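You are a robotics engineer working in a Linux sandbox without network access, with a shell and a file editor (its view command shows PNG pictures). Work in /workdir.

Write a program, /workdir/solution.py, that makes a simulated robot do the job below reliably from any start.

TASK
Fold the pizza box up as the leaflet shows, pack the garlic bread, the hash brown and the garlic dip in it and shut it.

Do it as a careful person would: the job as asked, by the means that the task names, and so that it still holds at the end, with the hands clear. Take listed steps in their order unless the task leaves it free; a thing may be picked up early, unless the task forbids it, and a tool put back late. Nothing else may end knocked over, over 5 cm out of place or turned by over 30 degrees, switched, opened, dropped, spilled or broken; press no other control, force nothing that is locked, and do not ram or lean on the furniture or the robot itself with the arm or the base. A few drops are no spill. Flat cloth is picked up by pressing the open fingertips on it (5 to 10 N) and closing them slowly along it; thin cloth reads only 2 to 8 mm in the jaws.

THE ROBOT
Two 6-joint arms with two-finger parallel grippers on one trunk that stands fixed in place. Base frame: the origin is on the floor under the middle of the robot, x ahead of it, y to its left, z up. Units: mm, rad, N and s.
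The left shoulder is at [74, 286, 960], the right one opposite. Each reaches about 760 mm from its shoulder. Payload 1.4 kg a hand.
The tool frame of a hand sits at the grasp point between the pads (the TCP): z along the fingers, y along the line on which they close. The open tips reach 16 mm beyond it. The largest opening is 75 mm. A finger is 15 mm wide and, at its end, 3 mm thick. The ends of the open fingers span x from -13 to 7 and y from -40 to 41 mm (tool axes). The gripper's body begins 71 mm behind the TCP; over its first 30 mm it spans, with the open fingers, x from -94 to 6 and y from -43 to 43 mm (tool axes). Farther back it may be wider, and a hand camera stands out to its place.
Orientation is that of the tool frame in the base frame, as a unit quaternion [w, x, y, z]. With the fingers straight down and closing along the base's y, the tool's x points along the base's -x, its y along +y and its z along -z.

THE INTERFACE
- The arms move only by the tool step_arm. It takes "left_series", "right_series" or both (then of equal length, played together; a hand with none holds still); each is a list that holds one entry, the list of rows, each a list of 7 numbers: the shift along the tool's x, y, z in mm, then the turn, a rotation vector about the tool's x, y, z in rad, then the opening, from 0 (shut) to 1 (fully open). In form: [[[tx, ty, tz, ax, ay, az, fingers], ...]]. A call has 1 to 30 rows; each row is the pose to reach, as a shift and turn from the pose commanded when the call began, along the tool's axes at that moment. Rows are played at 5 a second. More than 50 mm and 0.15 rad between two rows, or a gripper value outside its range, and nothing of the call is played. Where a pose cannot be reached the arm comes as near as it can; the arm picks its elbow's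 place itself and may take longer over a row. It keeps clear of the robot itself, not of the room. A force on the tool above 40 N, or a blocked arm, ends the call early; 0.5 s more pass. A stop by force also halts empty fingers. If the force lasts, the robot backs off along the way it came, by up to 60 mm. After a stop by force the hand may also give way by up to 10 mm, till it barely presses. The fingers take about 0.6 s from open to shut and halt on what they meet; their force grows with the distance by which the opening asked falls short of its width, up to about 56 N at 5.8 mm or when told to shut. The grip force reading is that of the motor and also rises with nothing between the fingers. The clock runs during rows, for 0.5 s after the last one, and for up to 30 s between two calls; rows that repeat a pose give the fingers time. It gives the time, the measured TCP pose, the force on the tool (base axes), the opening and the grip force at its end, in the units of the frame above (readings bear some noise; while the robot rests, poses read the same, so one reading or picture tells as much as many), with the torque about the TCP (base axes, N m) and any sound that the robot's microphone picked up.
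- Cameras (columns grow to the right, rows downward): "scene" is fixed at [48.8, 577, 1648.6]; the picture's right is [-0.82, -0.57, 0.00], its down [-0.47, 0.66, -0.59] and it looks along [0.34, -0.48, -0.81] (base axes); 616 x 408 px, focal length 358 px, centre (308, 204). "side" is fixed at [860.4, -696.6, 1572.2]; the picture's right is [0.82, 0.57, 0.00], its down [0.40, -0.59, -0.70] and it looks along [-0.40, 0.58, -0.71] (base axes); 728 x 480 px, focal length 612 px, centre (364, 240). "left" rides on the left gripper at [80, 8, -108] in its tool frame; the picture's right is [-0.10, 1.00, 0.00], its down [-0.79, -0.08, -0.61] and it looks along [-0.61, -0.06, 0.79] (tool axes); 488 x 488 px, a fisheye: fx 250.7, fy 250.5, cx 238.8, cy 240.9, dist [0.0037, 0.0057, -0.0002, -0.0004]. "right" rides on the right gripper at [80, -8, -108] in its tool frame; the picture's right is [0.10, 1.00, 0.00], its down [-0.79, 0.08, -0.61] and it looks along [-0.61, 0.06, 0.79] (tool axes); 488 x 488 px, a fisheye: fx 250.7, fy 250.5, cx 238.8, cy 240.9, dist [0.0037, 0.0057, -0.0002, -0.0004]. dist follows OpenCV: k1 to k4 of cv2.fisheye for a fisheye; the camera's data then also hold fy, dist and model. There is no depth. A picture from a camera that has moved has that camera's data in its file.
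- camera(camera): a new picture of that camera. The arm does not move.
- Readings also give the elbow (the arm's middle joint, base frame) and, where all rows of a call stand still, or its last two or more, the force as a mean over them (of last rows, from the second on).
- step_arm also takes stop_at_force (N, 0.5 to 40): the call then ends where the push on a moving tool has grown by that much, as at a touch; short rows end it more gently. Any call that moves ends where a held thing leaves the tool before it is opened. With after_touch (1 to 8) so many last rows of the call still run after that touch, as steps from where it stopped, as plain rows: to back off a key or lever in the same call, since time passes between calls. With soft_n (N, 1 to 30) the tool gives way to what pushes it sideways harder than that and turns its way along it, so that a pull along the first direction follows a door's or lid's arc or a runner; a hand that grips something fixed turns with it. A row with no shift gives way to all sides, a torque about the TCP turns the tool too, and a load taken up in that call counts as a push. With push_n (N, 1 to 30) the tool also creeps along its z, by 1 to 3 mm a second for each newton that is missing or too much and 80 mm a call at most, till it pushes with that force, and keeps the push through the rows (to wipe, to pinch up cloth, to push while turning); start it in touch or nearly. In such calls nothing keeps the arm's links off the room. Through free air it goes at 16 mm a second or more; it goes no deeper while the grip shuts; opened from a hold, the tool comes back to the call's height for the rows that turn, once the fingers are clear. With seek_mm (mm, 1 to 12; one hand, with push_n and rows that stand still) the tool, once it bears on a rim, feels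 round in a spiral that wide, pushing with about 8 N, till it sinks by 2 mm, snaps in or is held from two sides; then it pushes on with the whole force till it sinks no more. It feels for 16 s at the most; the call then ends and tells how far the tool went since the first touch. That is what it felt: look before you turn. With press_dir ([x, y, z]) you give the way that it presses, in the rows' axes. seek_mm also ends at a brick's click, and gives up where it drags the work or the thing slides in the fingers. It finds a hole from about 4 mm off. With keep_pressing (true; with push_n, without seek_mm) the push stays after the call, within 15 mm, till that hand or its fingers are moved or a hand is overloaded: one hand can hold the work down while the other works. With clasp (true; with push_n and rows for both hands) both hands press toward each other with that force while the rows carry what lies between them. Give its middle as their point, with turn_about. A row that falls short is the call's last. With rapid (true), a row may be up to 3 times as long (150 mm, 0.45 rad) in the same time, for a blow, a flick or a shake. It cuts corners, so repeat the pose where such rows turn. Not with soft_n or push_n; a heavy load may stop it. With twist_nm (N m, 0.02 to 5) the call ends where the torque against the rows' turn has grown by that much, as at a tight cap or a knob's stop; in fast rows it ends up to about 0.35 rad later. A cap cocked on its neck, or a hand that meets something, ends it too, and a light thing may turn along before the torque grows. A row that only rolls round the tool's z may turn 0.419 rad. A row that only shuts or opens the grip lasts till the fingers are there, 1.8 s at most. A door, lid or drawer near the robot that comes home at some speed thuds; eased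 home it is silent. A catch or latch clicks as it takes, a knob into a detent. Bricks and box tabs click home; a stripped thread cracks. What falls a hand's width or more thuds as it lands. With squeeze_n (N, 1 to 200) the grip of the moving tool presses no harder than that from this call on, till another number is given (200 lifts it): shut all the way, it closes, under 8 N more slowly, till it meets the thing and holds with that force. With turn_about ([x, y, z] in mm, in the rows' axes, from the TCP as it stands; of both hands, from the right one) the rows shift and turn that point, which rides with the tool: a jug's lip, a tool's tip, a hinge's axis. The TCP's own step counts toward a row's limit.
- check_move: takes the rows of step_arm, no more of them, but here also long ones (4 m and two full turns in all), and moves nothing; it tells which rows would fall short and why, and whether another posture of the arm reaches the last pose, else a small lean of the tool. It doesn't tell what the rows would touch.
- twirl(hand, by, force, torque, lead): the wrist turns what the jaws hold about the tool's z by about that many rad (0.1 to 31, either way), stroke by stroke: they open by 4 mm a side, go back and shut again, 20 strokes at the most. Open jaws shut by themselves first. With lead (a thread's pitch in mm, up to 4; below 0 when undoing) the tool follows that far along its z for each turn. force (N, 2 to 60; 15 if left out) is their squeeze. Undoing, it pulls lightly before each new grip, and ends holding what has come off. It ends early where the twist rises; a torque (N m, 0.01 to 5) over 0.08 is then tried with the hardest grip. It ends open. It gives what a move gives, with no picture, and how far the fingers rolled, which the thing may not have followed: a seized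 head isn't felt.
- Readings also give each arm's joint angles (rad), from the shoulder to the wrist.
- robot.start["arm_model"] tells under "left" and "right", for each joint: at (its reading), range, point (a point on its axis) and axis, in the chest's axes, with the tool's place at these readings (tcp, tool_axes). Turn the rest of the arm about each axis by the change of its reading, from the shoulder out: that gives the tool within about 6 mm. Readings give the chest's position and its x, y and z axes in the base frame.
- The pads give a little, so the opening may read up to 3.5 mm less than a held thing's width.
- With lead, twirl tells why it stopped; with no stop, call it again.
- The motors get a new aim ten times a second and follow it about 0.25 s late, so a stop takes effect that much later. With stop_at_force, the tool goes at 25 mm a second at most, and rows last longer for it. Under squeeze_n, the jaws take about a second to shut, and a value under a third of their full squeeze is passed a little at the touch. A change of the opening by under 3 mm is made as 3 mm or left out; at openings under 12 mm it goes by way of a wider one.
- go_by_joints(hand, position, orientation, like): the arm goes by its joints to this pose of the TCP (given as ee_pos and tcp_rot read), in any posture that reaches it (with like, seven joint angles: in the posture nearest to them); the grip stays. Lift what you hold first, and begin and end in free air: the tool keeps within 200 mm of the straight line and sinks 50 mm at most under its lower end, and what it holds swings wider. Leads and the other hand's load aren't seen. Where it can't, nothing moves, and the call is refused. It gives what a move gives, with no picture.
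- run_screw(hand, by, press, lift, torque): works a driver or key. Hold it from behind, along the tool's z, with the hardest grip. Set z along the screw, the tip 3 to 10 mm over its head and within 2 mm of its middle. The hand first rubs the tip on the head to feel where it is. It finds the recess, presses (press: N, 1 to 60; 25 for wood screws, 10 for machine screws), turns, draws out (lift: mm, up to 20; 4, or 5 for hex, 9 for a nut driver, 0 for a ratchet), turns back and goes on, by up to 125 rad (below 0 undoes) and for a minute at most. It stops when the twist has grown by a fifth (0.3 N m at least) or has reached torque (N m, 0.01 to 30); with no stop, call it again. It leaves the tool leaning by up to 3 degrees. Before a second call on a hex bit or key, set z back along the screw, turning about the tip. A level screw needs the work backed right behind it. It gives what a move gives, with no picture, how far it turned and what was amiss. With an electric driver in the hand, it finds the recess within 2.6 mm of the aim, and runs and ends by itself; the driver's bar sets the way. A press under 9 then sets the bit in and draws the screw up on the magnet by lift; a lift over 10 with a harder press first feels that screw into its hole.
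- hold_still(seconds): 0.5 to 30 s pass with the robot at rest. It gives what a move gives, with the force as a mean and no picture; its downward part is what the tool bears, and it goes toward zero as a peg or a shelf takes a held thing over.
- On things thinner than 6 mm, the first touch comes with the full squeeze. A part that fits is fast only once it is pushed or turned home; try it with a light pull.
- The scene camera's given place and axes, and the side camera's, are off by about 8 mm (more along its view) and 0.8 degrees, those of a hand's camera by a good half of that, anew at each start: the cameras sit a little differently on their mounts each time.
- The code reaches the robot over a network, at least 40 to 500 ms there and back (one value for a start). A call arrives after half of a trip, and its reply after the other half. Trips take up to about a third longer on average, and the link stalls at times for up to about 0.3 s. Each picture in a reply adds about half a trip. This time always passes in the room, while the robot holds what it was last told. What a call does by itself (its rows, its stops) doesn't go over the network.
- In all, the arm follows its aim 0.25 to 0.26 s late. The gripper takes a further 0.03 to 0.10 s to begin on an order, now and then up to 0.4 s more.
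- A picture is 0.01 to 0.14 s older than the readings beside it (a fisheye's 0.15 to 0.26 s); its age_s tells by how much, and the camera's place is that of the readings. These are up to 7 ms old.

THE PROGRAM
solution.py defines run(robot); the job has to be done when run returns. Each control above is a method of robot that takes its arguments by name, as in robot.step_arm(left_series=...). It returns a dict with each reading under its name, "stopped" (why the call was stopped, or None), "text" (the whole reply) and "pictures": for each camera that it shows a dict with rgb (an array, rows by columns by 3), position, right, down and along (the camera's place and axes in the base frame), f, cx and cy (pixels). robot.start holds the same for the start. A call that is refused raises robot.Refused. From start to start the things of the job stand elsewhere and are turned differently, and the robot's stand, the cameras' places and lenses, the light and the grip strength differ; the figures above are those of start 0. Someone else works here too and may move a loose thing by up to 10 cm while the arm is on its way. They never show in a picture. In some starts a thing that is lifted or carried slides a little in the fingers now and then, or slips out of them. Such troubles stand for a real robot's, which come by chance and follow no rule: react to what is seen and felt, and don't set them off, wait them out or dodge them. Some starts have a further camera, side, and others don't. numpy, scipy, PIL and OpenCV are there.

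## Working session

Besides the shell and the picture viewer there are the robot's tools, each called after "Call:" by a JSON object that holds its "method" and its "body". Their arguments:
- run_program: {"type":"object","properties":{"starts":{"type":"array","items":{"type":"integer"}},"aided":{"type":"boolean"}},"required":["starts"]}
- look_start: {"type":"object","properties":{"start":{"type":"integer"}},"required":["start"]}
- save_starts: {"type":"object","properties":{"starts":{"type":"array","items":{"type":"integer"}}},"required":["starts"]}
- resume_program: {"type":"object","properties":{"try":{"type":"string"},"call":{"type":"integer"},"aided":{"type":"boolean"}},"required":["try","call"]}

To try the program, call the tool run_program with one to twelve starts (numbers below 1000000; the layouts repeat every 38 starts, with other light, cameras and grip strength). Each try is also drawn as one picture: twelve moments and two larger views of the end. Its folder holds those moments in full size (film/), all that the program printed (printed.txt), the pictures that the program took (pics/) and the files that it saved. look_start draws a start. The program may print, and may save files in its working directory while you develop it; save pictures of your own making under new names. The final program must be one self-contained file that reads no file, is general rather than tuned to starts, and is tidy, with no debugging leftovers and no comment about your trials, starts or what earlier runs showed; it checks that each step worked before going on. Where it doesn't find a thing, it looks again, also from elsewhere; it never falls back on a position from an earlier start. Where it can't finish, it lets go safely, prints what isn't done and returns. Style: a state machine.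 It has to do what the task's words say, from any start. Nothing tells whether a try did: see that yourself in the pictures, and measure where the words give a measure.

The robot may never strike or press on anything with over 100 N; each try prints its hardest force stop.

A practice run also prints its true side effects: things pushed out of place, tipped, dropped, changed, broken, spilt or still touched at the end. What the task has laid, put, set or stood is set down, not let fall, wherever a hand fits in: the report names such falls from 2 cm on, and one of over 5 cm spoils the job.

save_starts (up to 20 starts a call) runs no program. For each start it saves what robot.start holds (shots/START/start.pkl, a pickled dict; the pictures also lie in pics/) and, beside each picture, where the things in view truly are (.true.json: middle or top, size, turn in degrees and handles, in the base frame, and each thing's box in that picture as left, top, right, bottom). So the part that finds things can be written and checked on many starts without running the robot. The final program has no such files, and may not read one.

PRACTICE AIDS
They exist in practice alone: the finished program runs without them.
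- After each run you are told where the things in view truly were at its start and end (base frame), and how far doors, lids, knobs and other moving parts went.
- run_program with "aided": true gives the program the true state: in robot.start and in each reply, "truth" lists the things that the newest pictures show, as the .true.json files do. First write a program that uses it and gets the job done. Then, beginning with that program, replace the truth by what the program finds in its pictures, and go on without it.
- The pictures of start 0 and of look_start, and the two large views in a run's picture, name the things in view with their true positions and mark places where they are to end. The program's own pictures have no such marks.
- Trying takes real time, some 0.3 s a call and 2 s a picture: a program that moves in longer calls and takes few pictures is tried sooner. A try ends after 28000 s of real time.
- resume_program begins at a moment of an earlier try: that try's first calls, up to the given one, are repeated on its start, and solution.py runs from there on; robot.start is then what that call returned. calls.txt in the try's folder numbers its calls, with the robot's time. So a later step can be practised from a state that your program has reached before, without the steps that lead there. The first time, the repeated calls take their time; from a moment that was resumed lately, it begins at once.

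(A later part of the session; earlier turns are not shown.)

```bash
cd /workdir && cat src/e_*.py src/f_*.py src/g_*.py
```

```text
# --------------------------------------------------------------------------
# What is known: the box's place and folds, and the errors of arms and cameras
# --------------------------------------------------------------------------

TABLE = 740.0
NO_LOAD = np.zeros(6)


def at(x=0.0, y=0.0, yaw=0.0, tilt=0.0, roll=0.0, rise=0.0):
    """A place of the box, in mm and degrees.  With a tilt, it stands on its front edge."""
    return np.array([x, y, yaw, tilt, roll, rise], float)


def placed(place):
    x, y, yaw, tilt, roll, rise = place
    return pose([x, y, TABLE + rise + (CARD / 2 - FRONT_V) * sind(tilt)], turn(Z, yaw) @ turn(X, tilt) @ turn(Y, roll))


def place_of(box):
    """The inverse of `placed`, with the yaw between -270 and 90."""
    yaw, tilt, roll = Rotation.from_matrix(box[:3, :3]).as_euler('ZXY', degrees=True)
    place = at(*box[:2, 3], (yaw + 270) % 360 - 270, tilt, roll)
    return place + at(rise=box[2, 3] - placed(place)[2, 3])


class Belief:
    """A Kalman filter.  The table's top is the reference; all else is measured against the box on it."""

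    ARM = [8, 8, 8, 1, 1, 1.5, 1, 1, 2.5, 2.5, 2.5]        # the foot's shift and tilt, the joints' offsets
    MOUNT = [5, 5, 5, 0.3, 0.3, 0.3]
    FIXED = [10, 10, 14, 0.8, 0.8, 0.8]
    SPREADS = {'box': [0] * 6, 'left arm': ARM, 'right arm': ARM, 'left': MOUNT, 'right': MOUNT,
               'scene': FIXED, 'side': FIXED}
    NOISE = np.diag(np.square([0.6, 0.6, 0.6, 0.12, 0.12, 0.12]))

    def __init__(self, chains):
        self.chains = chains
        ends = np.cumsum([len(spread) for spread in self.SPREADS.values()])
        self.parts = {name: slice(end - len(spread), end) for (name, spread), end in zip(self.SPREADS.items(), ends)}
        self.state = np.zeros(ends[-1])
        self.covariance = np.diag(np.concatenate(list(self.SPREADS.values())) ** 2)
        self.folds = dict.fromkeys(list(PANELS)[1:], 0.0)
        self.doubts = dict.fromkeys(self.folds, 0.2)

    def part(self, name, state=None):
        return (self.state if state is None else state)[self.parts[name]]

    def reset(self, name, values, covariance):
        part = self.parts[name]
        self.state[part] = values
        self.covariance[part, :] = self.covariance[:, part] = 0
        self.covariance[part, part] = covariance

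    def loosen(self, name, spread):
        part = self.parts[name]
        self.covariance[part, part] += np.diag(np.square(spread, dtype=float))

    def expect_box(self, place, spread=8.0):
        lifted = np.any(place[3:])
        self.reset('box', place, np.diag(np.square([spread, spread, spread / 4, *[2.0 * lifted] * 3])))

    def expect_folds(self, folds, doubt=5.0):
        self.folds = {**self.folds, **folds}
        self.doubts.update(dict.fromkeys(folds, doubt))

    def place(self):
        return self.part('box').copy()

    def box(self, state=None):
        return placed(self.part('box', state))

    def foot(self, hand, state=None):
        errors = self.part(hand + ' arm', state)
        return shifted(np.eye(4), np.r_[errors[:5], 0], self.chains[hand].points[0])

    def joint_errors(self, hand, angles, load, state=None):
        sag = GEAR_GIVE * sum(self.chains[hand].torques(angles, load))
        return np.radians(self.part(hand + ' arm', state)[5:]) + sag

    def truly(self, hand, angles, load=NO_LOAD, state=None):
        """The pose that takes what is read at these joint angles to where it truly is."""
        chain = self.chains[hand]
        bent = chain.forward(angles + self.joint_errors(hand, angles, load, state))
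        return self.foot(hand, state) @ bent @ inverse(chain.forward(angles))

    def order(self, hand, tool, push=NO_LOAD):
        """The pose to command, so that the tool is truly at `tool` while it exerts the load `push`."""
        chain = self.chains[hand]
        angles = chain.solve([inverse(self.foot(hand)) @ tool])[0]
        give = chain.torques(angles, push)[1] / MOTOR_STIFFNESS
        return chain.forward(angles - self.joint_errors(hand, angles, -push) + give)

    def slack(self, hand, tool):
        chain = self.chains[hand]
        return chain.slack(chain.solve([inverse(self.foot(hand)) @ tool])[0] - np.radians(self.part(hand + ' arm')[5:]))

    def camera(self, picture, state=None):
        """Where the camera truly was."""
        eye = remounted(picture.eye, self.part(picture.camera, state))
        if picture.camera in HANDS:
            eye = self.truly(picture.camera, picture.angles, state=state) @ eye
        return eye

    def slopes(self, measure, names):
        now = measure(self.state)
        slopes = np.zeros((len(now), len(self.state)))
        for name in names:
            for k in range(self.parts[name].start, self.parts[name].stop):
                slopes[:, k] = (measure(self.state + 0.01 * np.eye(len(self.state))[k]) - now) / 0.01
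        return slopes

    def fit(self, picture, folds):
        """Fits the box to a picture, beginning at these folds; `accept` then takes the result over."""
        def eye(state=None):
            return inverse(self.box(state)) @ self.camera(picture, state)

        guess = eye()
        slopes = self.slopes(lambda state: shift_between(guess, eye(state), guess[:3, 3]),
                             ['box', picture.camera] + [picture.camera + ' arm'] * (picture.camera in HANDS))
        spread = slopes @ self.covariance @ slopes.T + self.NOISE
        picture.card_warmth = card_warmth(picture, guess, folds)
        fit = Fit(picture, guess, spread, folds, self.doubts)
        gain = self.covariance @ slopes.T @ np.linalg.inv(spread)
        fit.outcome = (self.state + gain @ fit.change[:6],
                       self.covariance - gain @ (spread - fit.covariance[:6, :6]) @ gain.T)
        return fit

    def accept(self, fit):
        self.state, covariance = fit.outcome
        self.covariance = (covariance + covariance.T) / 2
        self.folds = fit.folds
        self.doubts = {name: max(doubt, np.clip(abs(self.folds[name]) / 4, 0.2, 2.0))
                       for name, doubt in fit.doubts.items()}

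    def supposing(self, place):
        """A copy that takes the box to be elsewhere."""
        other = copy.deepcopy(self)
        other.expect_box(place)
        return other


# --------------------------------------------------------------------------
# Moving the arms
# --------------------------------------------------------------------------

class Failed(Exception):
    """A step did not work."""


def at_tip(point, axes, tip=TIP):
    """The tool pose with these axes whose fingertip is at the point."""
    return pose(np.asarray(point, float) - axes @ tip, axes)


class Stop:
    """A true tool pose on a hand's way.

    The joints are soft, so the command leads by as much as makes the point `tip` exert the force `push`.
    The way there takes `rows` rows or more, of `pace` mm at most; it is straight, or a `swing` of the joints.
    """

    def __init__(self, tool, opening=None, push=(0, 0, 0), tip=TIP, rows=1, pace=46, swing=False):
        self.tool, self.opening, self.push, self.tip = tool, opening, np.asarray(push, float), tip
        self.rows, self.pace, self.swing = rows, pace, swing


def read_pose(reply, hand):
    w, x, y, z = reply[hand + '_tcp_rot']
    return pose(reply[hand + '_ee_pos'], Rotation.from_quat([x, y, z, w]).as_matrix())


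class Body:
    """The robot, moved in true places by way of the belief."""

    def __init__(self, robot):
        self.robot, self.reply = robot, robot.start
        start = robot.start
        self.chains = {hand: Chain(start['arm_model'][hand], np.array(start['chest position'])) for hand in HANDS}
        self.belief = Belief(self.chains)
        self.commands = {hand: read_pose(start, hand) for hand in HANDS}
        self.openings = {hand: start[hand + '_gripper_width'] for hand in HANDS}
        self.barred = {hand: [] for hand in HANDS}        # poses that an arm has refused to reach
        self.clicks = 0

    def angles(self, hand):
        return np.array(self.reply[hand + '_joint angles'])[JOINTS]

    def width(self, hand):
        return self.reply[hand + '_gripper_width']

    def load(self, hand):
        return np.r_[self.reply[hand + '_force'], self.reply[hand + '_moment']]

    def tool(self, hand):
        return self.belief.truly(hand, self.angles(hand), self.load(hand)) @ read_pose(self.reply, hand)

    def note(self, reply):
        self.reply = reply
        self.clicks += reply['text'].count('click')

    def wait(self, seconds):
        self.note(self.robot.hold_still(seconds=seconds))

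    def play(self, hand, commands, openings, gripping=True, **options):
        """Sends commanded poses, one a row.  Unless `gripping`, it is no fault if the jaws lose touch."""
        while commands:
            steps = [inverse(self.commands[hand]) @ command for command in commands[:30]]
            rows = [[*step[:3, 3].tolist(), *rotation_vector(step[:3, :3]).tolist(), float(np.clip(width / OPEN, 0, 1))]
                    for step, width in zip(steps, openings)]
            self.note(self.robot.step_arm(**{hand + '_series': [rows]}, **options))
            short = [line for line in self.reply['text'].split('\n') if 'out of reach' in line]
            trouble = self.reply['stopped'] or ''.join(short)
            row = re.search(r'row (\d+)', trouble)
            done = int(row.group(1)) if row else len(rows)
            reached, self.openings[hand] = commands[done - 1], openings[done - 1]
            self.commands[hand] = read_pose(self.reply, hand) if trouble else reached
            commands, openings = commands[done:], openings[done:]
            if short:
                self.barred[hand].append(reached)
            if trouble and (gripping or 'held thing left' not in trouble):
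                raise Failed(f'the {hand} arm stopped: {trouble}')
            if trouble:
                commands = [blend(self.commands[hand], reached, share) for share in shares(3)] + commands
                openings = [self.openings[hand]] * 3 + openings

    def trace(self, hand, stops, **options):
        """Goes from one Stop to the next."""
        chain, commands, openings = self.chains[hand], [self.commands[hand]], [self.openings[hand]]
        for stop in stops:
            load = np.r_[stop.push, np.cross(stop.tool[:3, :3] @ stop.tip, stop.push) / 1000]
            start, goal = commands[-1], self.belief.order(hand, stop.tool, load)
            way = chain.sweep(start, goal) if stop.swing else lambda share: blend(start, goal, share)
            fine = [way(share) for share in np.linspace(0, 1, 7)]
            longest = (np.array([gap(a, b) for a, b in zip(fine, fine[1:])]) / [stop.pace, 0.135]).max()
            count = max(stop.rows, math.ceil(6 * longest))
            commands += [way(share) for share in shares(count)]
            openings += [openings[-1] if stop.opening is None else stop.opening] * count
        self.play(hand, commands[1:], openings[1:], **options)

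    def expect_width(self, hand, low, high, what):
        if not low < self.width(hand) < high:
            raise Failed(f'the {hand} hand does not hold the {what} (opening {self.width(hand):.0f} mm)')


# --------------------------------------------------------------------------
# Room for the hands and the box.  Whatever stands above the table is a cloud of points.
# --------------------------------------------------------------------------

def post(x, y, radius, low, high):
    return np.array([(x + radius * cosd(a), y + radius * sind(a), z)
                     for a in range(0, 360, 30) for z in np.arange(low, high + 1, 20)])


SHELF_FRONT, SHELF_END, SHELF_LOW, SHELF_HIGH = 174, 425, 790, 862        # the beam that carries the arms
SHELF_LENGTH = np.linspace(-SHELF_END, SHELF_END, 71)
TRUNK = np.vstack([lattice([SHELF_FRONT], SHELF_LENGTH, np.linspace(SHELF_LOW, SHELF_HIGH, 3)),
                   lattice(np.arange(60, SHELF_FRONT, 20), SHELF_LENGTH[::2], [SHELF_HIGH]),
                   post(60, 300, 74, 860, 1000), post(60, -300, 74, 860, 1000), post(-40, 0, 45, 860, 1400)])

LEAFLET_FACE = turn(Y, 30)
LEAFLET = lattice([0], np.linspace(-225, 225, 24), np.linspace(0, 310, 17)) @ LEAFLET_FACE.T - 12 * X
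BOARD_TOP = TABLE + 10
BOARD = lattice(np.linspace(-145, 145, 16), np.linspace(-108, 108, 12), [BOARD_TOP - TABLE])

Food = namedtuple('Food', 'length width height squareness hues saturation slot')
FOODS = {'garlic bread': Food(104, 49, 21, 2.6, (70, 92), 0.36, (42, 5)),
         'hash brown': Food(76, 48, 18, 4.5, (48, 71), 0.56, (-42, 42)),
         'garlic dip': Food(53, 53, 28, 2.0, (115, 175), 0.07, (-42, -40))}


def food_outline(food, grown=0.0):
    round_ = np.array([(cosd(a), sind(a)) for a in range(0, 360, 12)])
    half = np.array([food.length, food.width]) / 2 + grown
    return np.c_[half * round_ / np.linalg.norm(round_, food.squareness, axis=1, keepdims=True), np.zeros(len(round_))]


def food_cloud(food, where):
    rings = ((0, food.height / 3), (0, food.height), (-12, food.height))
    return apply(where, np.vstack([food_outline(food, grown) + height * Z for grown, height in rings]))


def panel_points(panel, spacing):
    ring = np.vstack([np.linspace(a, b, 1 + math.ceil(np.linalg.norm(b - a) / 6))[:-1]
                      for a, b in zip(panel.hull, np.roll(panel.hull, -1, 0))])
    low, high = panel.hull.min(0), panel.hull.max(0)
    inner = lattice(np.arange(low[0], high[0], spacing), np.arange(low[1], high[1], spacing), [0])[:, :2]
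    inner = inner[(inner @ panel.normals.T < panel.offsets - 2).all(1)]
    return np.c_[np.vstack([ring, inner]), np.full(len(ring) + len(inner), CARD / 2)]


PANEL_POINTS = {name: panel_points(panel, 16) for name, panel in PANELS.items()}


def box_cloud(box, folds, without=()):
    return np.vstack([box[:3, 3]] + [apply(box @ panel_pose(name, folds), points)
                                     for name, points in PANEL_POINTS.items() if name not in without])


class Room:
    """What stands round the box: the table's edge, the leaflet, the board, and the food on it."""

    def __init__(self):
        self.edge, self.leaflet, self.board, self.foods = SHELF_FRONT, None, None, {}
        self.update()

    def update(self):
        things = (self.leaflet, LEAFLET), (self.board, BOARD)
        self.fixed = np.vstack([TRUNK] + [apply(where, cloud) for where, cloud in things if where is not None])
        self.cloud = self.without(None)
        self.tree = cKDTree(self.cloud)

    def without(self, food):
        return np.vstack([self.fixed] + [food_cloud(FOODS[name], where)
                                         for name, where in self.foods.items() if name != food])

    def box_margin(self, box, folds, held):
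        """How far the box stays from all else and, unless it is held, from toppling off the table."""
        cloud = box_cloud(box, folds)
        free = self.tree.query(cloud[::2], distance_upper_bound=40)[0].min() - 14
        return free if held else min(free, cloud[:, 0].mean() - self.edge - 40)


FINGER_PLANES = [ConvexHull(hull).equations for hull in hand_hulls(0)[2:4]]
BODY_PLANES = [ConvexHull(hull).equations for hull in hand_hulls(0)[4:]]
BODY_CORNERS = np.vstack(hand_hulls(0)[4:])
WRIST_BLOCKS = np.array([[(-34, -34, -32), (96, 34, 52)], [(-42, -44, 30), (42, 44, 112)]], float)


def wrist_pose(chain, tool):
    _, _, neck, wrist = chain.shape(tool[None])[1][0]
    side, up = unit(np.cross(Z, wrist - chain.points[0])), unit(neck - wrist)
    return pose(wrist, np.column_stack([np.cross(side, up), side, up]))


def arm_hulls(chain, tool, width):
    """Convex pieces of a whole arm, in the base frame."""
    _, elbow, neck, _ = chain.shape(tool[None])[1][0]
    ball = 38 * np.vstack([np.eye(3), -np.eye(3)])
    return ([apply(tool, hull) for hull in hand_hulls(width)]
            + [apply(wrist_pose(chain, tool), lattice(*block.T)) for block in WRIST_BLOCKS]
            + [np.vstack([elbow + ball, neck + ball])])


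def filled(hulls):
    """Points all through convex pieces."""
    return np.vstack([mix(a, b, share) for hull in hulls for a, b in itertools.combinations(hull, 2)
                      for share in (0, 0.33, 0.67, 1)])


def clearance(chain, tool, width, cloud):
    """How far (mm, up to 40) a hand and its wrist stay from the cloud, and all but the fingers from the table."""
    wrist = wrist_pose(chain, tool)
    cloud = cloud[cloud[:, 2] > TABLE + CARD]
    points = apply(inverse(wrist), cloud)
    room = min(40.0, apply(tool, BODY_CORNERS)[:, 2].min() - TABLE - CARD, wrist[2, 3] - TABLE - 45,
               *(np.maximum(low - points, points - high).max(1).min() for low, high in WRIST_BLOCKS))
    points = apply(inverse(tool), cloud)
    points = points[(np.abs(points - [0, 0, -75]) < [140, 105, 132]).all(1)]
    if len(points):
        folded = np.c_[points[:, 0], np.abs(points[:, 1]) - finger_offset(width), points[:, 2]]
        for planes, spots in [(p, folded) for p in FINGER_PLANES] + [(p, points) for p in BODY_PLANES]:
            room = min(room, (spots @ planes[:, :3].T + planes[:, 3]).max(1).min())
    return room
```

```bash
cd /workdir && cat src/i_*.py src/j_*.py
```

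```text
# --------------------------------------------------------------------------
# Looking at the box, and finding ways for the hands
# --------------------------------------------------------------------------

AMPLE, LEAST = 10.0, 2.0        # margins: mm of room, or hundredths of a rad from a joint's limit
PARKED = {'left': pose([250, 480, 1000], tool_axes(-Z, -X)), 'right': pose([250, -400, 1000], tool_axes(-Z, -X))}
OTHER = {'left': 'right', 'right': 'left'}
VIEWS = (140, 0, 15, 0), (120, 65, 15, 15), (120, -65, 15, -15), (100, 0, 40, 0)        # height, roll, tilt, lean

# A moment of a planned move.  The hand may be at the panels `touching`, and it presses the point `bears` on the table.
Moment = namedtuple('Moment', 'hand tool width box folds touching bears held')


class Hands(Body):
    """The robot with its eyes open."""

    def __init__(self, robot):
        super().__init__(robot)
        self.room = Room()
        self.grip = None        # the left tool in the box's frame, while it holds the box up
        self.mounts = {hand: inverse(read_pose(robot.start, hand)) @ Picture(robot.start['pictures'][hand]).eye
                       for hand in HANDS}
        self.mounted = set()        # the hands whose camera has been measured against the fingers
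        self.fixed = [camera for camera in ('scene', 'side') if camera in robot.start['pictures']]

    def fit_mount(self, picture):
        result = fit_mount(picture, self.mounts[picture.camera])
        if result is not None and picture.camera not in self.mounted:
            self.belief.reset(picture.camera, *result)
            self.mounted.add(picture.camera)

    def arm(self, hand):
        return arm_hulls(self.chains[hand], self.tool(hand), self.width(hand))

    def picture(self, camera):
        """A new picture, with the robot's own parts masked."""
        data = self.robot.camera(camera=camera)['pictures'][camera]
        picture = Picture(data, camera, self.angles(camera) if camera in HANDS else None)
        into = inverse(self.belief.camera(picture))
        hulls = [apply(into, hull) for hand in HANDS if hand != camera for hull in self.arm(hand)]
        picture.hide([hull for hull in hulls if (hull[:, 2] > 0).all()])
        if camera in HANDS:
            into = inverse(remounted(self.mounts[camera], self.belief.part(camera)))
            picture.hide([apply(into, hull) for hull in hand_hulls(self.width(camera))[:6]])
        return picture

    def view(self, picture):
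        return picture, self.belief.camera(picture)

    def recognise(self, picture, guesses=()):
        """Fits the box to a picture, from the believed folds and from each guess.  Tells whether it was seen."""
        belief = self.belief
        belief.loosen('box', at(3, 3, 1))
        starts = [{**belief.folds, **guess} for guess in ({}, *guesses)]
        fit = max((belief.fit(picture, folds) for folds in starts), key=lambda fit: fit.score)
        if fit.share < 0.55 and self.grip is None:
            place = find_box(self.view(picture), belief.folds, belief.place(), (130, 130, 36))[0]
            fits = [belief.supposing(place).fit(picture, folds) for folds in starts]
            fit = max(fit, *fits, key=lambda fit: fit.score)
        if fit.share < 0.42 or fit.count < 35:
            return False
        belief.accept(fit)
        return True

    def look(self, camera, guesses=()):
        return self.recognise(self.picture(camera), guesses)

    def viewpoint(self, hand, point, height, roll, tilt, lean):
        """A pose above the point or, if the arm has no room there, nearer to it; or None."""
        out = unit((point - self.chains[hand].points[0]) * [1, 1, 0])
        axes = tool_axes(turn(np.cross(out, Z), tilt) @ turn(out, lean) @ -Z, turn(Z, roll) @ -out)
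        for back, up in itertools.product((0, -50, 50, 100, 150, 200), (0, 60)):
            tool = at_tip(point + (height + up) * Z - back * out, axes)
            moment = Moment(hand, tool, OPEN, self.belief.box(), self.belief.folds, (), None, True)
            if self.margin([moment], AMPLE - 1) >= AMPLE:
                return tool
        return None

    def tour(self, hand, point, views=VIEWS):
        """Takes the hand from viewpoint to viewpoint, and gives a picture from each."""
        for view in views:
            tool = self.viewpoint(hand, point, *view)
            if tool is not None:
                self.travel(hand, tool)
                yield self.picture(hand)

    def inspect(self, hand, spot=(0, 0, 0), guesses=()):
        """Looks for the box from above this spot of it until it is seen, and then from afar."""
        for _ in range(2):
            point = apply(self.belief.box(), spot)
            if any(self.recognise(picture, guesses) for picture in self.tour(hand, point)):
                return
            if self.grip is not None:
                break
            self.park(*HANDS)
            view = self.view(self.picture('scene'))
            self.belief.expect_box(find_box(view, self.belief.folds, self.belief.place(), (200, 250, 60))[0], 15)
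        raise Failed('the box is not to be seen')

    def margins(self, moments, cloud):
        for moment in moments:
            yield 100 * self.belief.slack(moment.hand, moment.tool)
            if moment.bears is not None:
                yield moment.bears[0] - self.room.edge - 6
            for barred in self.barred[moment.hand]:
                yield AMPLE * (max(np.array(gap(moment.tool, barred)) / [45, 0.35]) - 0.8)
        for hand, tool, width, box, folds, touching, _, held in moments:
            yield clearance(self.chains[hand], tool, width, np.vstack([cloud, box_cloud(box, folds, touching)]))
            if gap(box, self.belief.box())[0] > 15:
                yield self.room.box_margin(box, folds, held)

    def margin(self, moments, floor, cloud=None):
        """The least margin that hands, joints and box have at these moments; below `floor`, only roughly."""
        least = AMPLE
        for value in self.margins(moments, self.room.cloud if cloud is None else cloud):
            least = min(least, value)
            if least <= floor:
                break
        return least

    def travel(self, hand, goal, opening=OPEN):
        """Swings the empty hand to a pose, over or round whatever is in the way."""
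        chain, start, width = self.chains[hand], self.tool(hand), self.width(hand)
        cloud = np.vstack([self.room.cloud, box_cloud(self.belief.box(), self.belief.folds),
                           filled(self.arm(OTHER[hand]))])
        at_ends = min(clearance(chain, start, width, cloud), clearance(chain, goal, opening, cloud))

        def free(a, b, wide, needed):
            leg = chain.sweep(a, b)
            return all(clearance(chain, leg(share), wide, cloud) > needed for share in shares(12)[::-1])

        def exits(tool, top, wide, needed):
            outward = unit((tool[:3, 3] - chain.points[0]) * [1, 1, 0])
            vias = [pose(out * outward + max(0, top - tool[2, 3]) * Z) @ backed(tool, back)
                    for out, back in ((0, 0), (0, 50), (50, 0), (-50, 0), (100, 0), (-50, 50), (-100, 0))]
            return [via for via in vias if self.belief.slack(hand, via) > 0.05 and free(tool, via, wide, needed)]

        def ways():
            for needed in (min(at_ends - 2, 14), min(at_ends - 2, 5)):
                if free(start, goal, max(width, opening), needed):
                    yield []
                for top in np.arange(min(start[2, 3], goal[2, 3]) + 30, 1160, 35):
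                    for out, into in itertools.product(exits(start, top, width, needed), exits(goal, top, opening, needed)):
                        if free(out, into, max(width, opening), needed):
                            yield [Stop(out, swing=True), Stop(into, opening, swing=True)]

        way = next(ways(), None)
        if way is None:
            raise Failed(f'the {hand} hand has no free way')
        self.trace(hand, way + [Stop(goal, opening, swing=True), Stop(goal)], gripping=False, squeeze_n=200)

    def park(self, *hands):
        for hand in hands:
            if gap(self.tool(hand), PARKED[hand])[0] > 40 and not (hand == 'left' and self.grip is not None):
                self.travel(hand, PARKED[hand])

    def let_go(self, hand):
        """Opens a hand that is down at the work, and draws it back along its fingers."""
        tool = self.tool(hand)
        if gap(tool, PARKED[hand])[0] < 40:
            return
        ways = [raised(backed(tool, back), up) for back, up in ((60, 0), (40, 30), (15, 50), (0, 0))]
        away = next((way for way in ways if self.belief.slack(hand, way) > 0.02), tool)
        self.trace(hand, [Stop(tool, min(OPEN, self.width(hand) + 30), rows=3), Stop(away, pace=25), Stop(away)],
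                   gripping=False, squeeze_n=200)


# --------------------------------------------------------------------------
# Steps in general, and moving the box
# --------------------------------------------------------------------------

class Moved(Failed):
    """A thing is no longer where the plan had it."""


SHIFTS = [(math.hypot(x / 30, y / 40, yaw / 9), at(x, y, yaw))
          for x in range(-80, 101, 20) for y in range(-90, 121, 30) for yaw in range(-24, 25, 8)]
FRONT_PARTS = ('front', 'top', 'inner', 'front ear-', 'front ear+')
ONE_CARD, ROLLED = (1.0, 5.0), (6.0, 12.0)        # what the jaws read on a wall, and on the finished front wall
RIM = np.array([0, -102.0, 52.0])        # the middle of the finished front wall's top


def choices(**ranges):
    """All combinations of the values, which are given as {value: cost}, each with its summed cost."""
    return [(sum(costs[value] for costs, value in zip(ranges.values(), values)), dict(zip(ranges, values)))
            for values in itertools.product(*ranges.values())]


EITHER_WAY = {1: 0, -1: 0}        # the side on which the hand has its camera


class Step:
    """A state of the job.

    It can be done in several ways, its `options`.  `moments` tells how one would go with the box at some
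    place, so that a way with room is picked, if need be with the box near its `station`; `act` goes that way.
    """

    hand, station, touching, attempts = 'left', None, (), 5
    options = choices()
    spot = (0, 0, 0)        # where on the box the step's work shows

    def __init__(self, hands):
        self.hands, self.belief, self.room = hands, hands.belief, hands.room
        self.before, self.after = {}, {}

    def angle(self, name):
        return self.belief.folds[name]

    def folds(self, changes):
        return {**self.belief.folds, **changes}

    def moment(self, tool, width, box, folds=None, bears=None, hand=None, touching=None):
        return Moment(hand or self.hand, tool, width, box, folds or self.belief.folds,
                      self.touching if touching is None else touching, bears, self.hands.grip is not None)

    def obstacles(self):
        return self.room.cloud

    def mover(self, place):
        return (Drag if self.hands.grip is None else Carry)(self.hands, place)

    def choose(self, moving=None):
        """The best option for its cost, and the place that it needs the box at, if that is worth `moving` it."""
        here, cloud = self.belief.place(), self.obstacles()
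        places = [(0, None)] + [(moving + cost, self.station + shift) for cost, shift in (SHIFTS if moving else [])]
        pairs = [(far + cost, k, option) for k, (far, _) in enumerate(places) for cost, option in self.options]
        best, choice, reachable = -np.inf, None, {0: True}
        for cost, k, option in sorted(pairs, key=lambda pair: pair[0]):
            if AMPLE - cost <= best:
                break
            place, floor = places[k][1], max(LEAST, best + cost)
            if reachable.get(k, True):
                margin = self.hands.margin(self.moments(place if k else here, **option), floor, cloud)
                if margin > floor and k not in reachable:
                    reachable[k] = self.mover(place).choose() is not None
                if margin > floor and reachable[k]:
                    best, choice = margin - cost, (option, place)
        return choice

    def prepare(self):
        for moving in (4, 8, 16, None) if self.station is not None else (None,):
            choice = self.choose(moving)
            if choice is None:
                raise Failed('there is no room for the hands')
            option, place = choice
            if place is None:
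                return option
            self.mover(place).run()

    def run(self):
        self.before, self.after = {}, {}
        option = self.prepare()
        self.hands.park(OTHER[self.hand])
        self.act(**option)

    def approach(self, tool, opening, hand=None):
        """Brings a hand near, and from there takes a last look at the box."""
        hand, planned = hand or self.hand, self.belief.box()
        self.hands.travel(hand, tool, opening)
        if not (self.hands.look(hand) or self.hands.look('scene')):
            raise Failed('the box is not seen where it was')
        if (np.array(gap(planned, self.belief.box())) > [15, 0.09]).any():
            raise Moved('the box has moved')

    def begin(self, outcome):
        """From here on the folds may be anywhere between what they were and this outcome."""
        self.before, self.after = {name: self.angle(name) for name in outcome}, outcome

    def review(self, place, doubt=6.0, guesses=()):
        """Looks how the step has left the box: at this place with the folds it aimed at, or as in the guesses."""
        self.belief.expect_box(place)
        self.belief.expect_folds(self.after, doubt)
        if not self.hands.look(self.hand, guesses):
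            self.hands.inspect(self.hand, self.spot, guesses)

    def recover(self):
        """After a failure: frees the hands, and sees what has become of the box."""
        free = HANDS[::-1] if self.hands.grip is None else ['right']
        for hand in free:
            self.hands.let_go(hand)
        self.hands.park(OTHER[free[-1]])
        self.belief.expect_box(self.belief.place() * (1 if self.hands.grip is not None else at(1, 1, 1)))
        for name in self.after:
            a, b = self.before[name], self.after[name]
            self.belief.expect_folds({name: (a + b) / 2}, max(6.0, abs(a - b) / 6))
        self.hands.inspect(free[-1], self.spot, [self.before, self.after] if self.after else [])


class Drag(Step):
    """Slides the box over the table under the open fingertips: on its floor or, once there is one, on its rim."""

    def __init__(self, hands, goal):
        super().__init__(hands)
        self.goal, bulge = goal, {0: 0, -30: 1, -60: 2}
        if self.angle('inner') > 80 and self.angle('front') > 80:
            self.options = choices(spot={tuple(RIM): 0}, spin={90: 0, -90: 0}, tilt={0: 0}, bulge=bulge)
            self.touching = FRONT_PARTS
        else:
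            spots = {(0, 0, CARD): 0, (-40, 20, CARD): 1, (-55, 55, CARD): 2}
            self.options = choices(spot=spots, spin={0: 0, -35: 1, 35: 1}, tilt={0: 0, 20: 2}, bulge=bulge)

    def course(self, place, spot, spin, tilt, bulge):
        """The grip, and the box's poses on a way that bulges toward the robot."""
        return (at_tip(spot, turn(Z, spin) @ turn(Y, -tilt) @ tool_axes(-Z, -X)),
                [placed(mix(place, self.goal, k) + at(bulge * min(1, 5 * k, 4 - 4 * k))) for k in np.linspace(0, 1, 6)])

    def moments(self, place, **option):
        grip, boxes = self.course(place, **option)
        return ([self.moment(box @ grip, OPEN, box, bears=apply(box, option['spot'])) for box in boxes] +
                [self.moment(raised(box @ grip, 80), OPEN, box) for box in boxes[::5]])

    def act(self, **option):
        grip, boxes = self.course(self.belief.place(), **option)
        self.approach(raised(boxes[0] @ grip, 70), OPEN)
        grip, boxes = self.course(self.belief.place(), **option)
        start, end = boxes[0] @ grip, boxes[-1] @ grip
        ways = [(b @ grip - a @ grip)[:3, 3] for a, b in zip(boxes, boxes[1:])]
        slide = [Stop(box @ grip, push=-10 * Z + 3.5 * way / max(np.linalg.norm(way), 2), pace=20)
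                 for box, way in zip(boxes[1:], ways)]
        self.hands.trace(self.hand, [Stop(raised(start, 8), pace=30), Stop(start, push=-10 * Z, rows=2), *slide,
                                     *slide[-1:] * 2, Stop(end, push=-8 * Z), Stop(raised(end, 80), rows=2),
                                     Stop(raised(end, 80))])
        self.review(self.goal)


def pinch(spot, inward, flip):
    """The tool on a flat panel: a fingertip on each face at `spot`, pointing `inward`."""
    inward = unit([*inward, 0])
    return at_tip([*spot, CARD / 2], tool_axes(inward, flip * np.cross(Z, inward)))


def wall_grip(angle, v, depth, flip):
    """The tool, in the box's frame, pinching the near side wall `depth` mm from its crease."""
    return panel_pose('side-', {'side-': angle}) @ pinch((-SIDE_U - depth, v), (1, 0), flip)


def take_wall(step, v, depth, flip):
    """The left hand pinches the near side wall.  Gives its grip."""
    grip = wall_grip(np.clip(step.angle('side-'), 84, 90), v, depth, flip)
    step.approach(backed(step.belief.box() @ grip, 80 - depth), 36, 'left')
    tool = step.belief.box() @ grip
    step.hands.trace('left', [Stop(tool, pace=25), Stop(tool), Stop(tool, 0)], squeeze_n=200)
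    step.hands.expect_width('left', *ONE_CARD, 'side wall')
    return grip


def leave(tool, opening=36, distance=60):
    return [Stop(tool), Stop(tool, opening), Stop(backed(tool, distance)), Stop(backed(tool, distance))]




class TakeBox(Step):
    """The left hand takes the tray by its near side."""

    station, touching = at(380, 170, -15), ('side-',)
    GRIP = 20, 14, -1

    def done(self):
        return self.hands.grip is not None

    def moments(self, place):
        box = placed(place)
        tool = box @ wall_grip(90, *self.GRIP)
        return [self.moment(tool, 36, box), self.moment(backed(tool, 66), 36, box)]

    def act(self):
        self.hands.grip = take_wall(self, *self.GRIP)


class Carry(Step):
    """Swings the held box round on its front edge.  Half way, where the lid points away, it is `near` the robot."""

    touching = tuple(PANELS)
    options = choices(near={x: abs(x - 330) / 40 for x in range(290, 471, 20)}, aside={0: 0, 60: 2, 120: 4, -60: 3})

    def __init__(self, hands, goal):
        super().__init__(hands)
        self.goal = goal

    def course(self, start, near, aside):
        count = max(4, math.ceil(abs(self.goal[2] - start[2]) / 12))
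        places = [mix(start, self.goal, share) for share in shares(count)]
        for k, place in enumerate(places[:-1]):
            away = max(0, -sind(place[2])) * min(1, (k + 1) / 3, (count - k - 1) / 3)
            place[:2] += away * np.array([near - place[0], aside])
            place[3] = min(20, start[3] + 7 * (k + 1), self.goal[3] + 7 * (count - k - 1))
        return [placed(place) for place in places]

    def moments(self, place, **option):
        return [self.moment(box @ self.hands.grip, CARD, box, bears=apply(box, [0, FRONT_V, 0]))
                for box in self.course(place, **option)[::-1]]

    def act(self, **option):
        hands = self.hands
        stops = [Stop(box @ hands.grip) for box in self.course(self.belief.place(), **option)]
        try:
            hands.trace('left', stops + [Stop(stops[-1].tool, push=-Z, rows=3)])
        finally:
            self.belief.expect_box(place_of(hands.tool('left') @ inverse(hands.grip)))
            if not ONE_CARD[0] < hands.width('left') < ONE_CARD[1]:
                hands.grip = None
        if hands.grip is None:
            raise Failed('the box has slipped from the left hand')


class PutBox(Step):
    """Swings the box back, sets it down and lets go."""

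    station, touching = at(365, 145, -15), ('side-',)

    def done(self):
        return self.hands.grip is None

    def moments(self, place):
        box = placed(place * at(1, 1, 1))
        moment = self.moment(backed(box @ self.hands.grip, 66), 36, box)._replace(held=False)
        return [moment] if abs(place[3]) < 5 and place[2] > -60 else [moment._replace(bears=-X)]

    def act(self):
        place = self.belief.place() * at(1, 1, 1)
        self.hands.trace('left', leave(placed(place) @ self.hands.grip, distance=66))
        self.hands.grip = None
        self.review(place)


# --------------------------------------------------------------------------
# Bending creases
# --------------------------------------------------------------------------

KEEPS = 0.59        # the share of a bend that stays when it has been held for some seconds
Scene = namedtuple('Scene', 'place folds')


def scenes_through(keys, degrees):
    """Scenes after the first key and through the others, in which no fold changes by more than so many degrees."""
    for a, b in zip(keys, keys[1:]):
        for share in shares(max(abs(b.folds[name] - a.folds[name]) for name in a.folds) / degrees):
            yield Scene(mix(a.place, b.place, share), {name: mix(a.folds[name], b.folds[name], share) for name in a.folds})


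class Bend(Step):
    """Pinches a panel, bends a crease well past its place, holds it till it has set, and eases it back.

    `course` gives the grip on the flat `panel`, and the scenes passed: the first, the farthest (last but one), the last.
    """

    lying = 'floor'        # the panel that stays on the table
    opening, leaving, hover, squeeze, widths, setting = 40, 36, 60, 200, ONE_CARD, 5
    press, lift = 0, 0        # meanwhile the box is pressed on the table (N), or eased off it to slide (mm)

    def scene(self, place, changes):
        return Scene(place, self.folds(changes))

    def box(self, scene):
        return placed(scene.place) @ inverse(panel_pose(self.lying, scene.folds))

    def tool(self, scene, grip):
        return self.box(scene) @ panel_pose(self.panel, scene.folds) @ grip

    def bearing(self, box):
        return None

    def stop(self, scene, grip):
        tool, bears = self.tool(scene, grip), self.bearing(self.box(scene))
        return Stop(raised(tool, self.lift), push=-self.press * Z,
                    tip=TIP if bears is None else apply(inverse(tool), bears))

    def entry(self, place, grip, first):
        """The open hand round the panel as it stands, turned as in the first scene."""
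        tip = apply(placed(place) @ panel_pose(self.panel, self.belief.folds) @ grip, TIP)
        return at_tip(tip, self.tool(first, grip)[:3, :3])

    def take(self, entry, first):
        self.hands.trace(self.hand, [Stop(entry, pace=25), Stop(entry), Stop(first, self.widths[1] + 15, rows=2),
                                     Stop(first, 0, rows=2)], squeeze_n=self.squeeze)

    def leave(self, tool):
        return leave(tool, self.leaving, self.hover)

    def moments(self, place, **option):
        grip, keys = self.course(place, **option)
        entry, box, last = self.entry(place, grip, keys[0]), placed(place), keys[-1]
        moments = [self.moment(tool, self.opening, box) for tool in (entry, backed(entry, self.hover))]
        for scene in [keys[0], *scenes_through(keys, 25)][::-1]:
            box = self.box(scene)
            moments.append(self.moment(self.tool(scene, grip), self.widths[1], box, scene.folds, self.bearing(box)))
        return moments + [self.moment(self.leave(self.tool(last, grip))[-1].tool, self.leaving, self.box(last), last.folds)]

    def grasp(self, **option):
        for near in (False, True):
            grip, keys = self.course(self.belief.place(), **option)
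            entry = self.entry(self.belief.place(), grip, keys[0])
            if not near:
                self.approach(backed(entry, self.hover), self.opening)
        self.take(entry, self.tool(keys[0], grip))
        return grip, keys

    def act(self, **option):
        hands, hand = self.hands, self.hand
        grip, keys = self.grasp(**option)
        hands.expect_width(hand, *self.widths, self.panel)
        self.begin(self.outcome(keys))
        up = [self.stop(scene, grip) for scene in scenes_through(keys[:-1], 7)]
        hands.trace(hand, up + up[-1:] * 2)
        hands.wait(self.setting)
        self.belief.expect_box(keys[-2].place)
        hands.expect_width(hand, *self.widths, self.panel)
        down = [self.stop(scene, grip) for scene in scenes_through(keys[-2:], 7)]
        hands.trace(hand, down + self.leave(self.tool(keys[-1], grip)))
        self.review(keys[-1].place)
```

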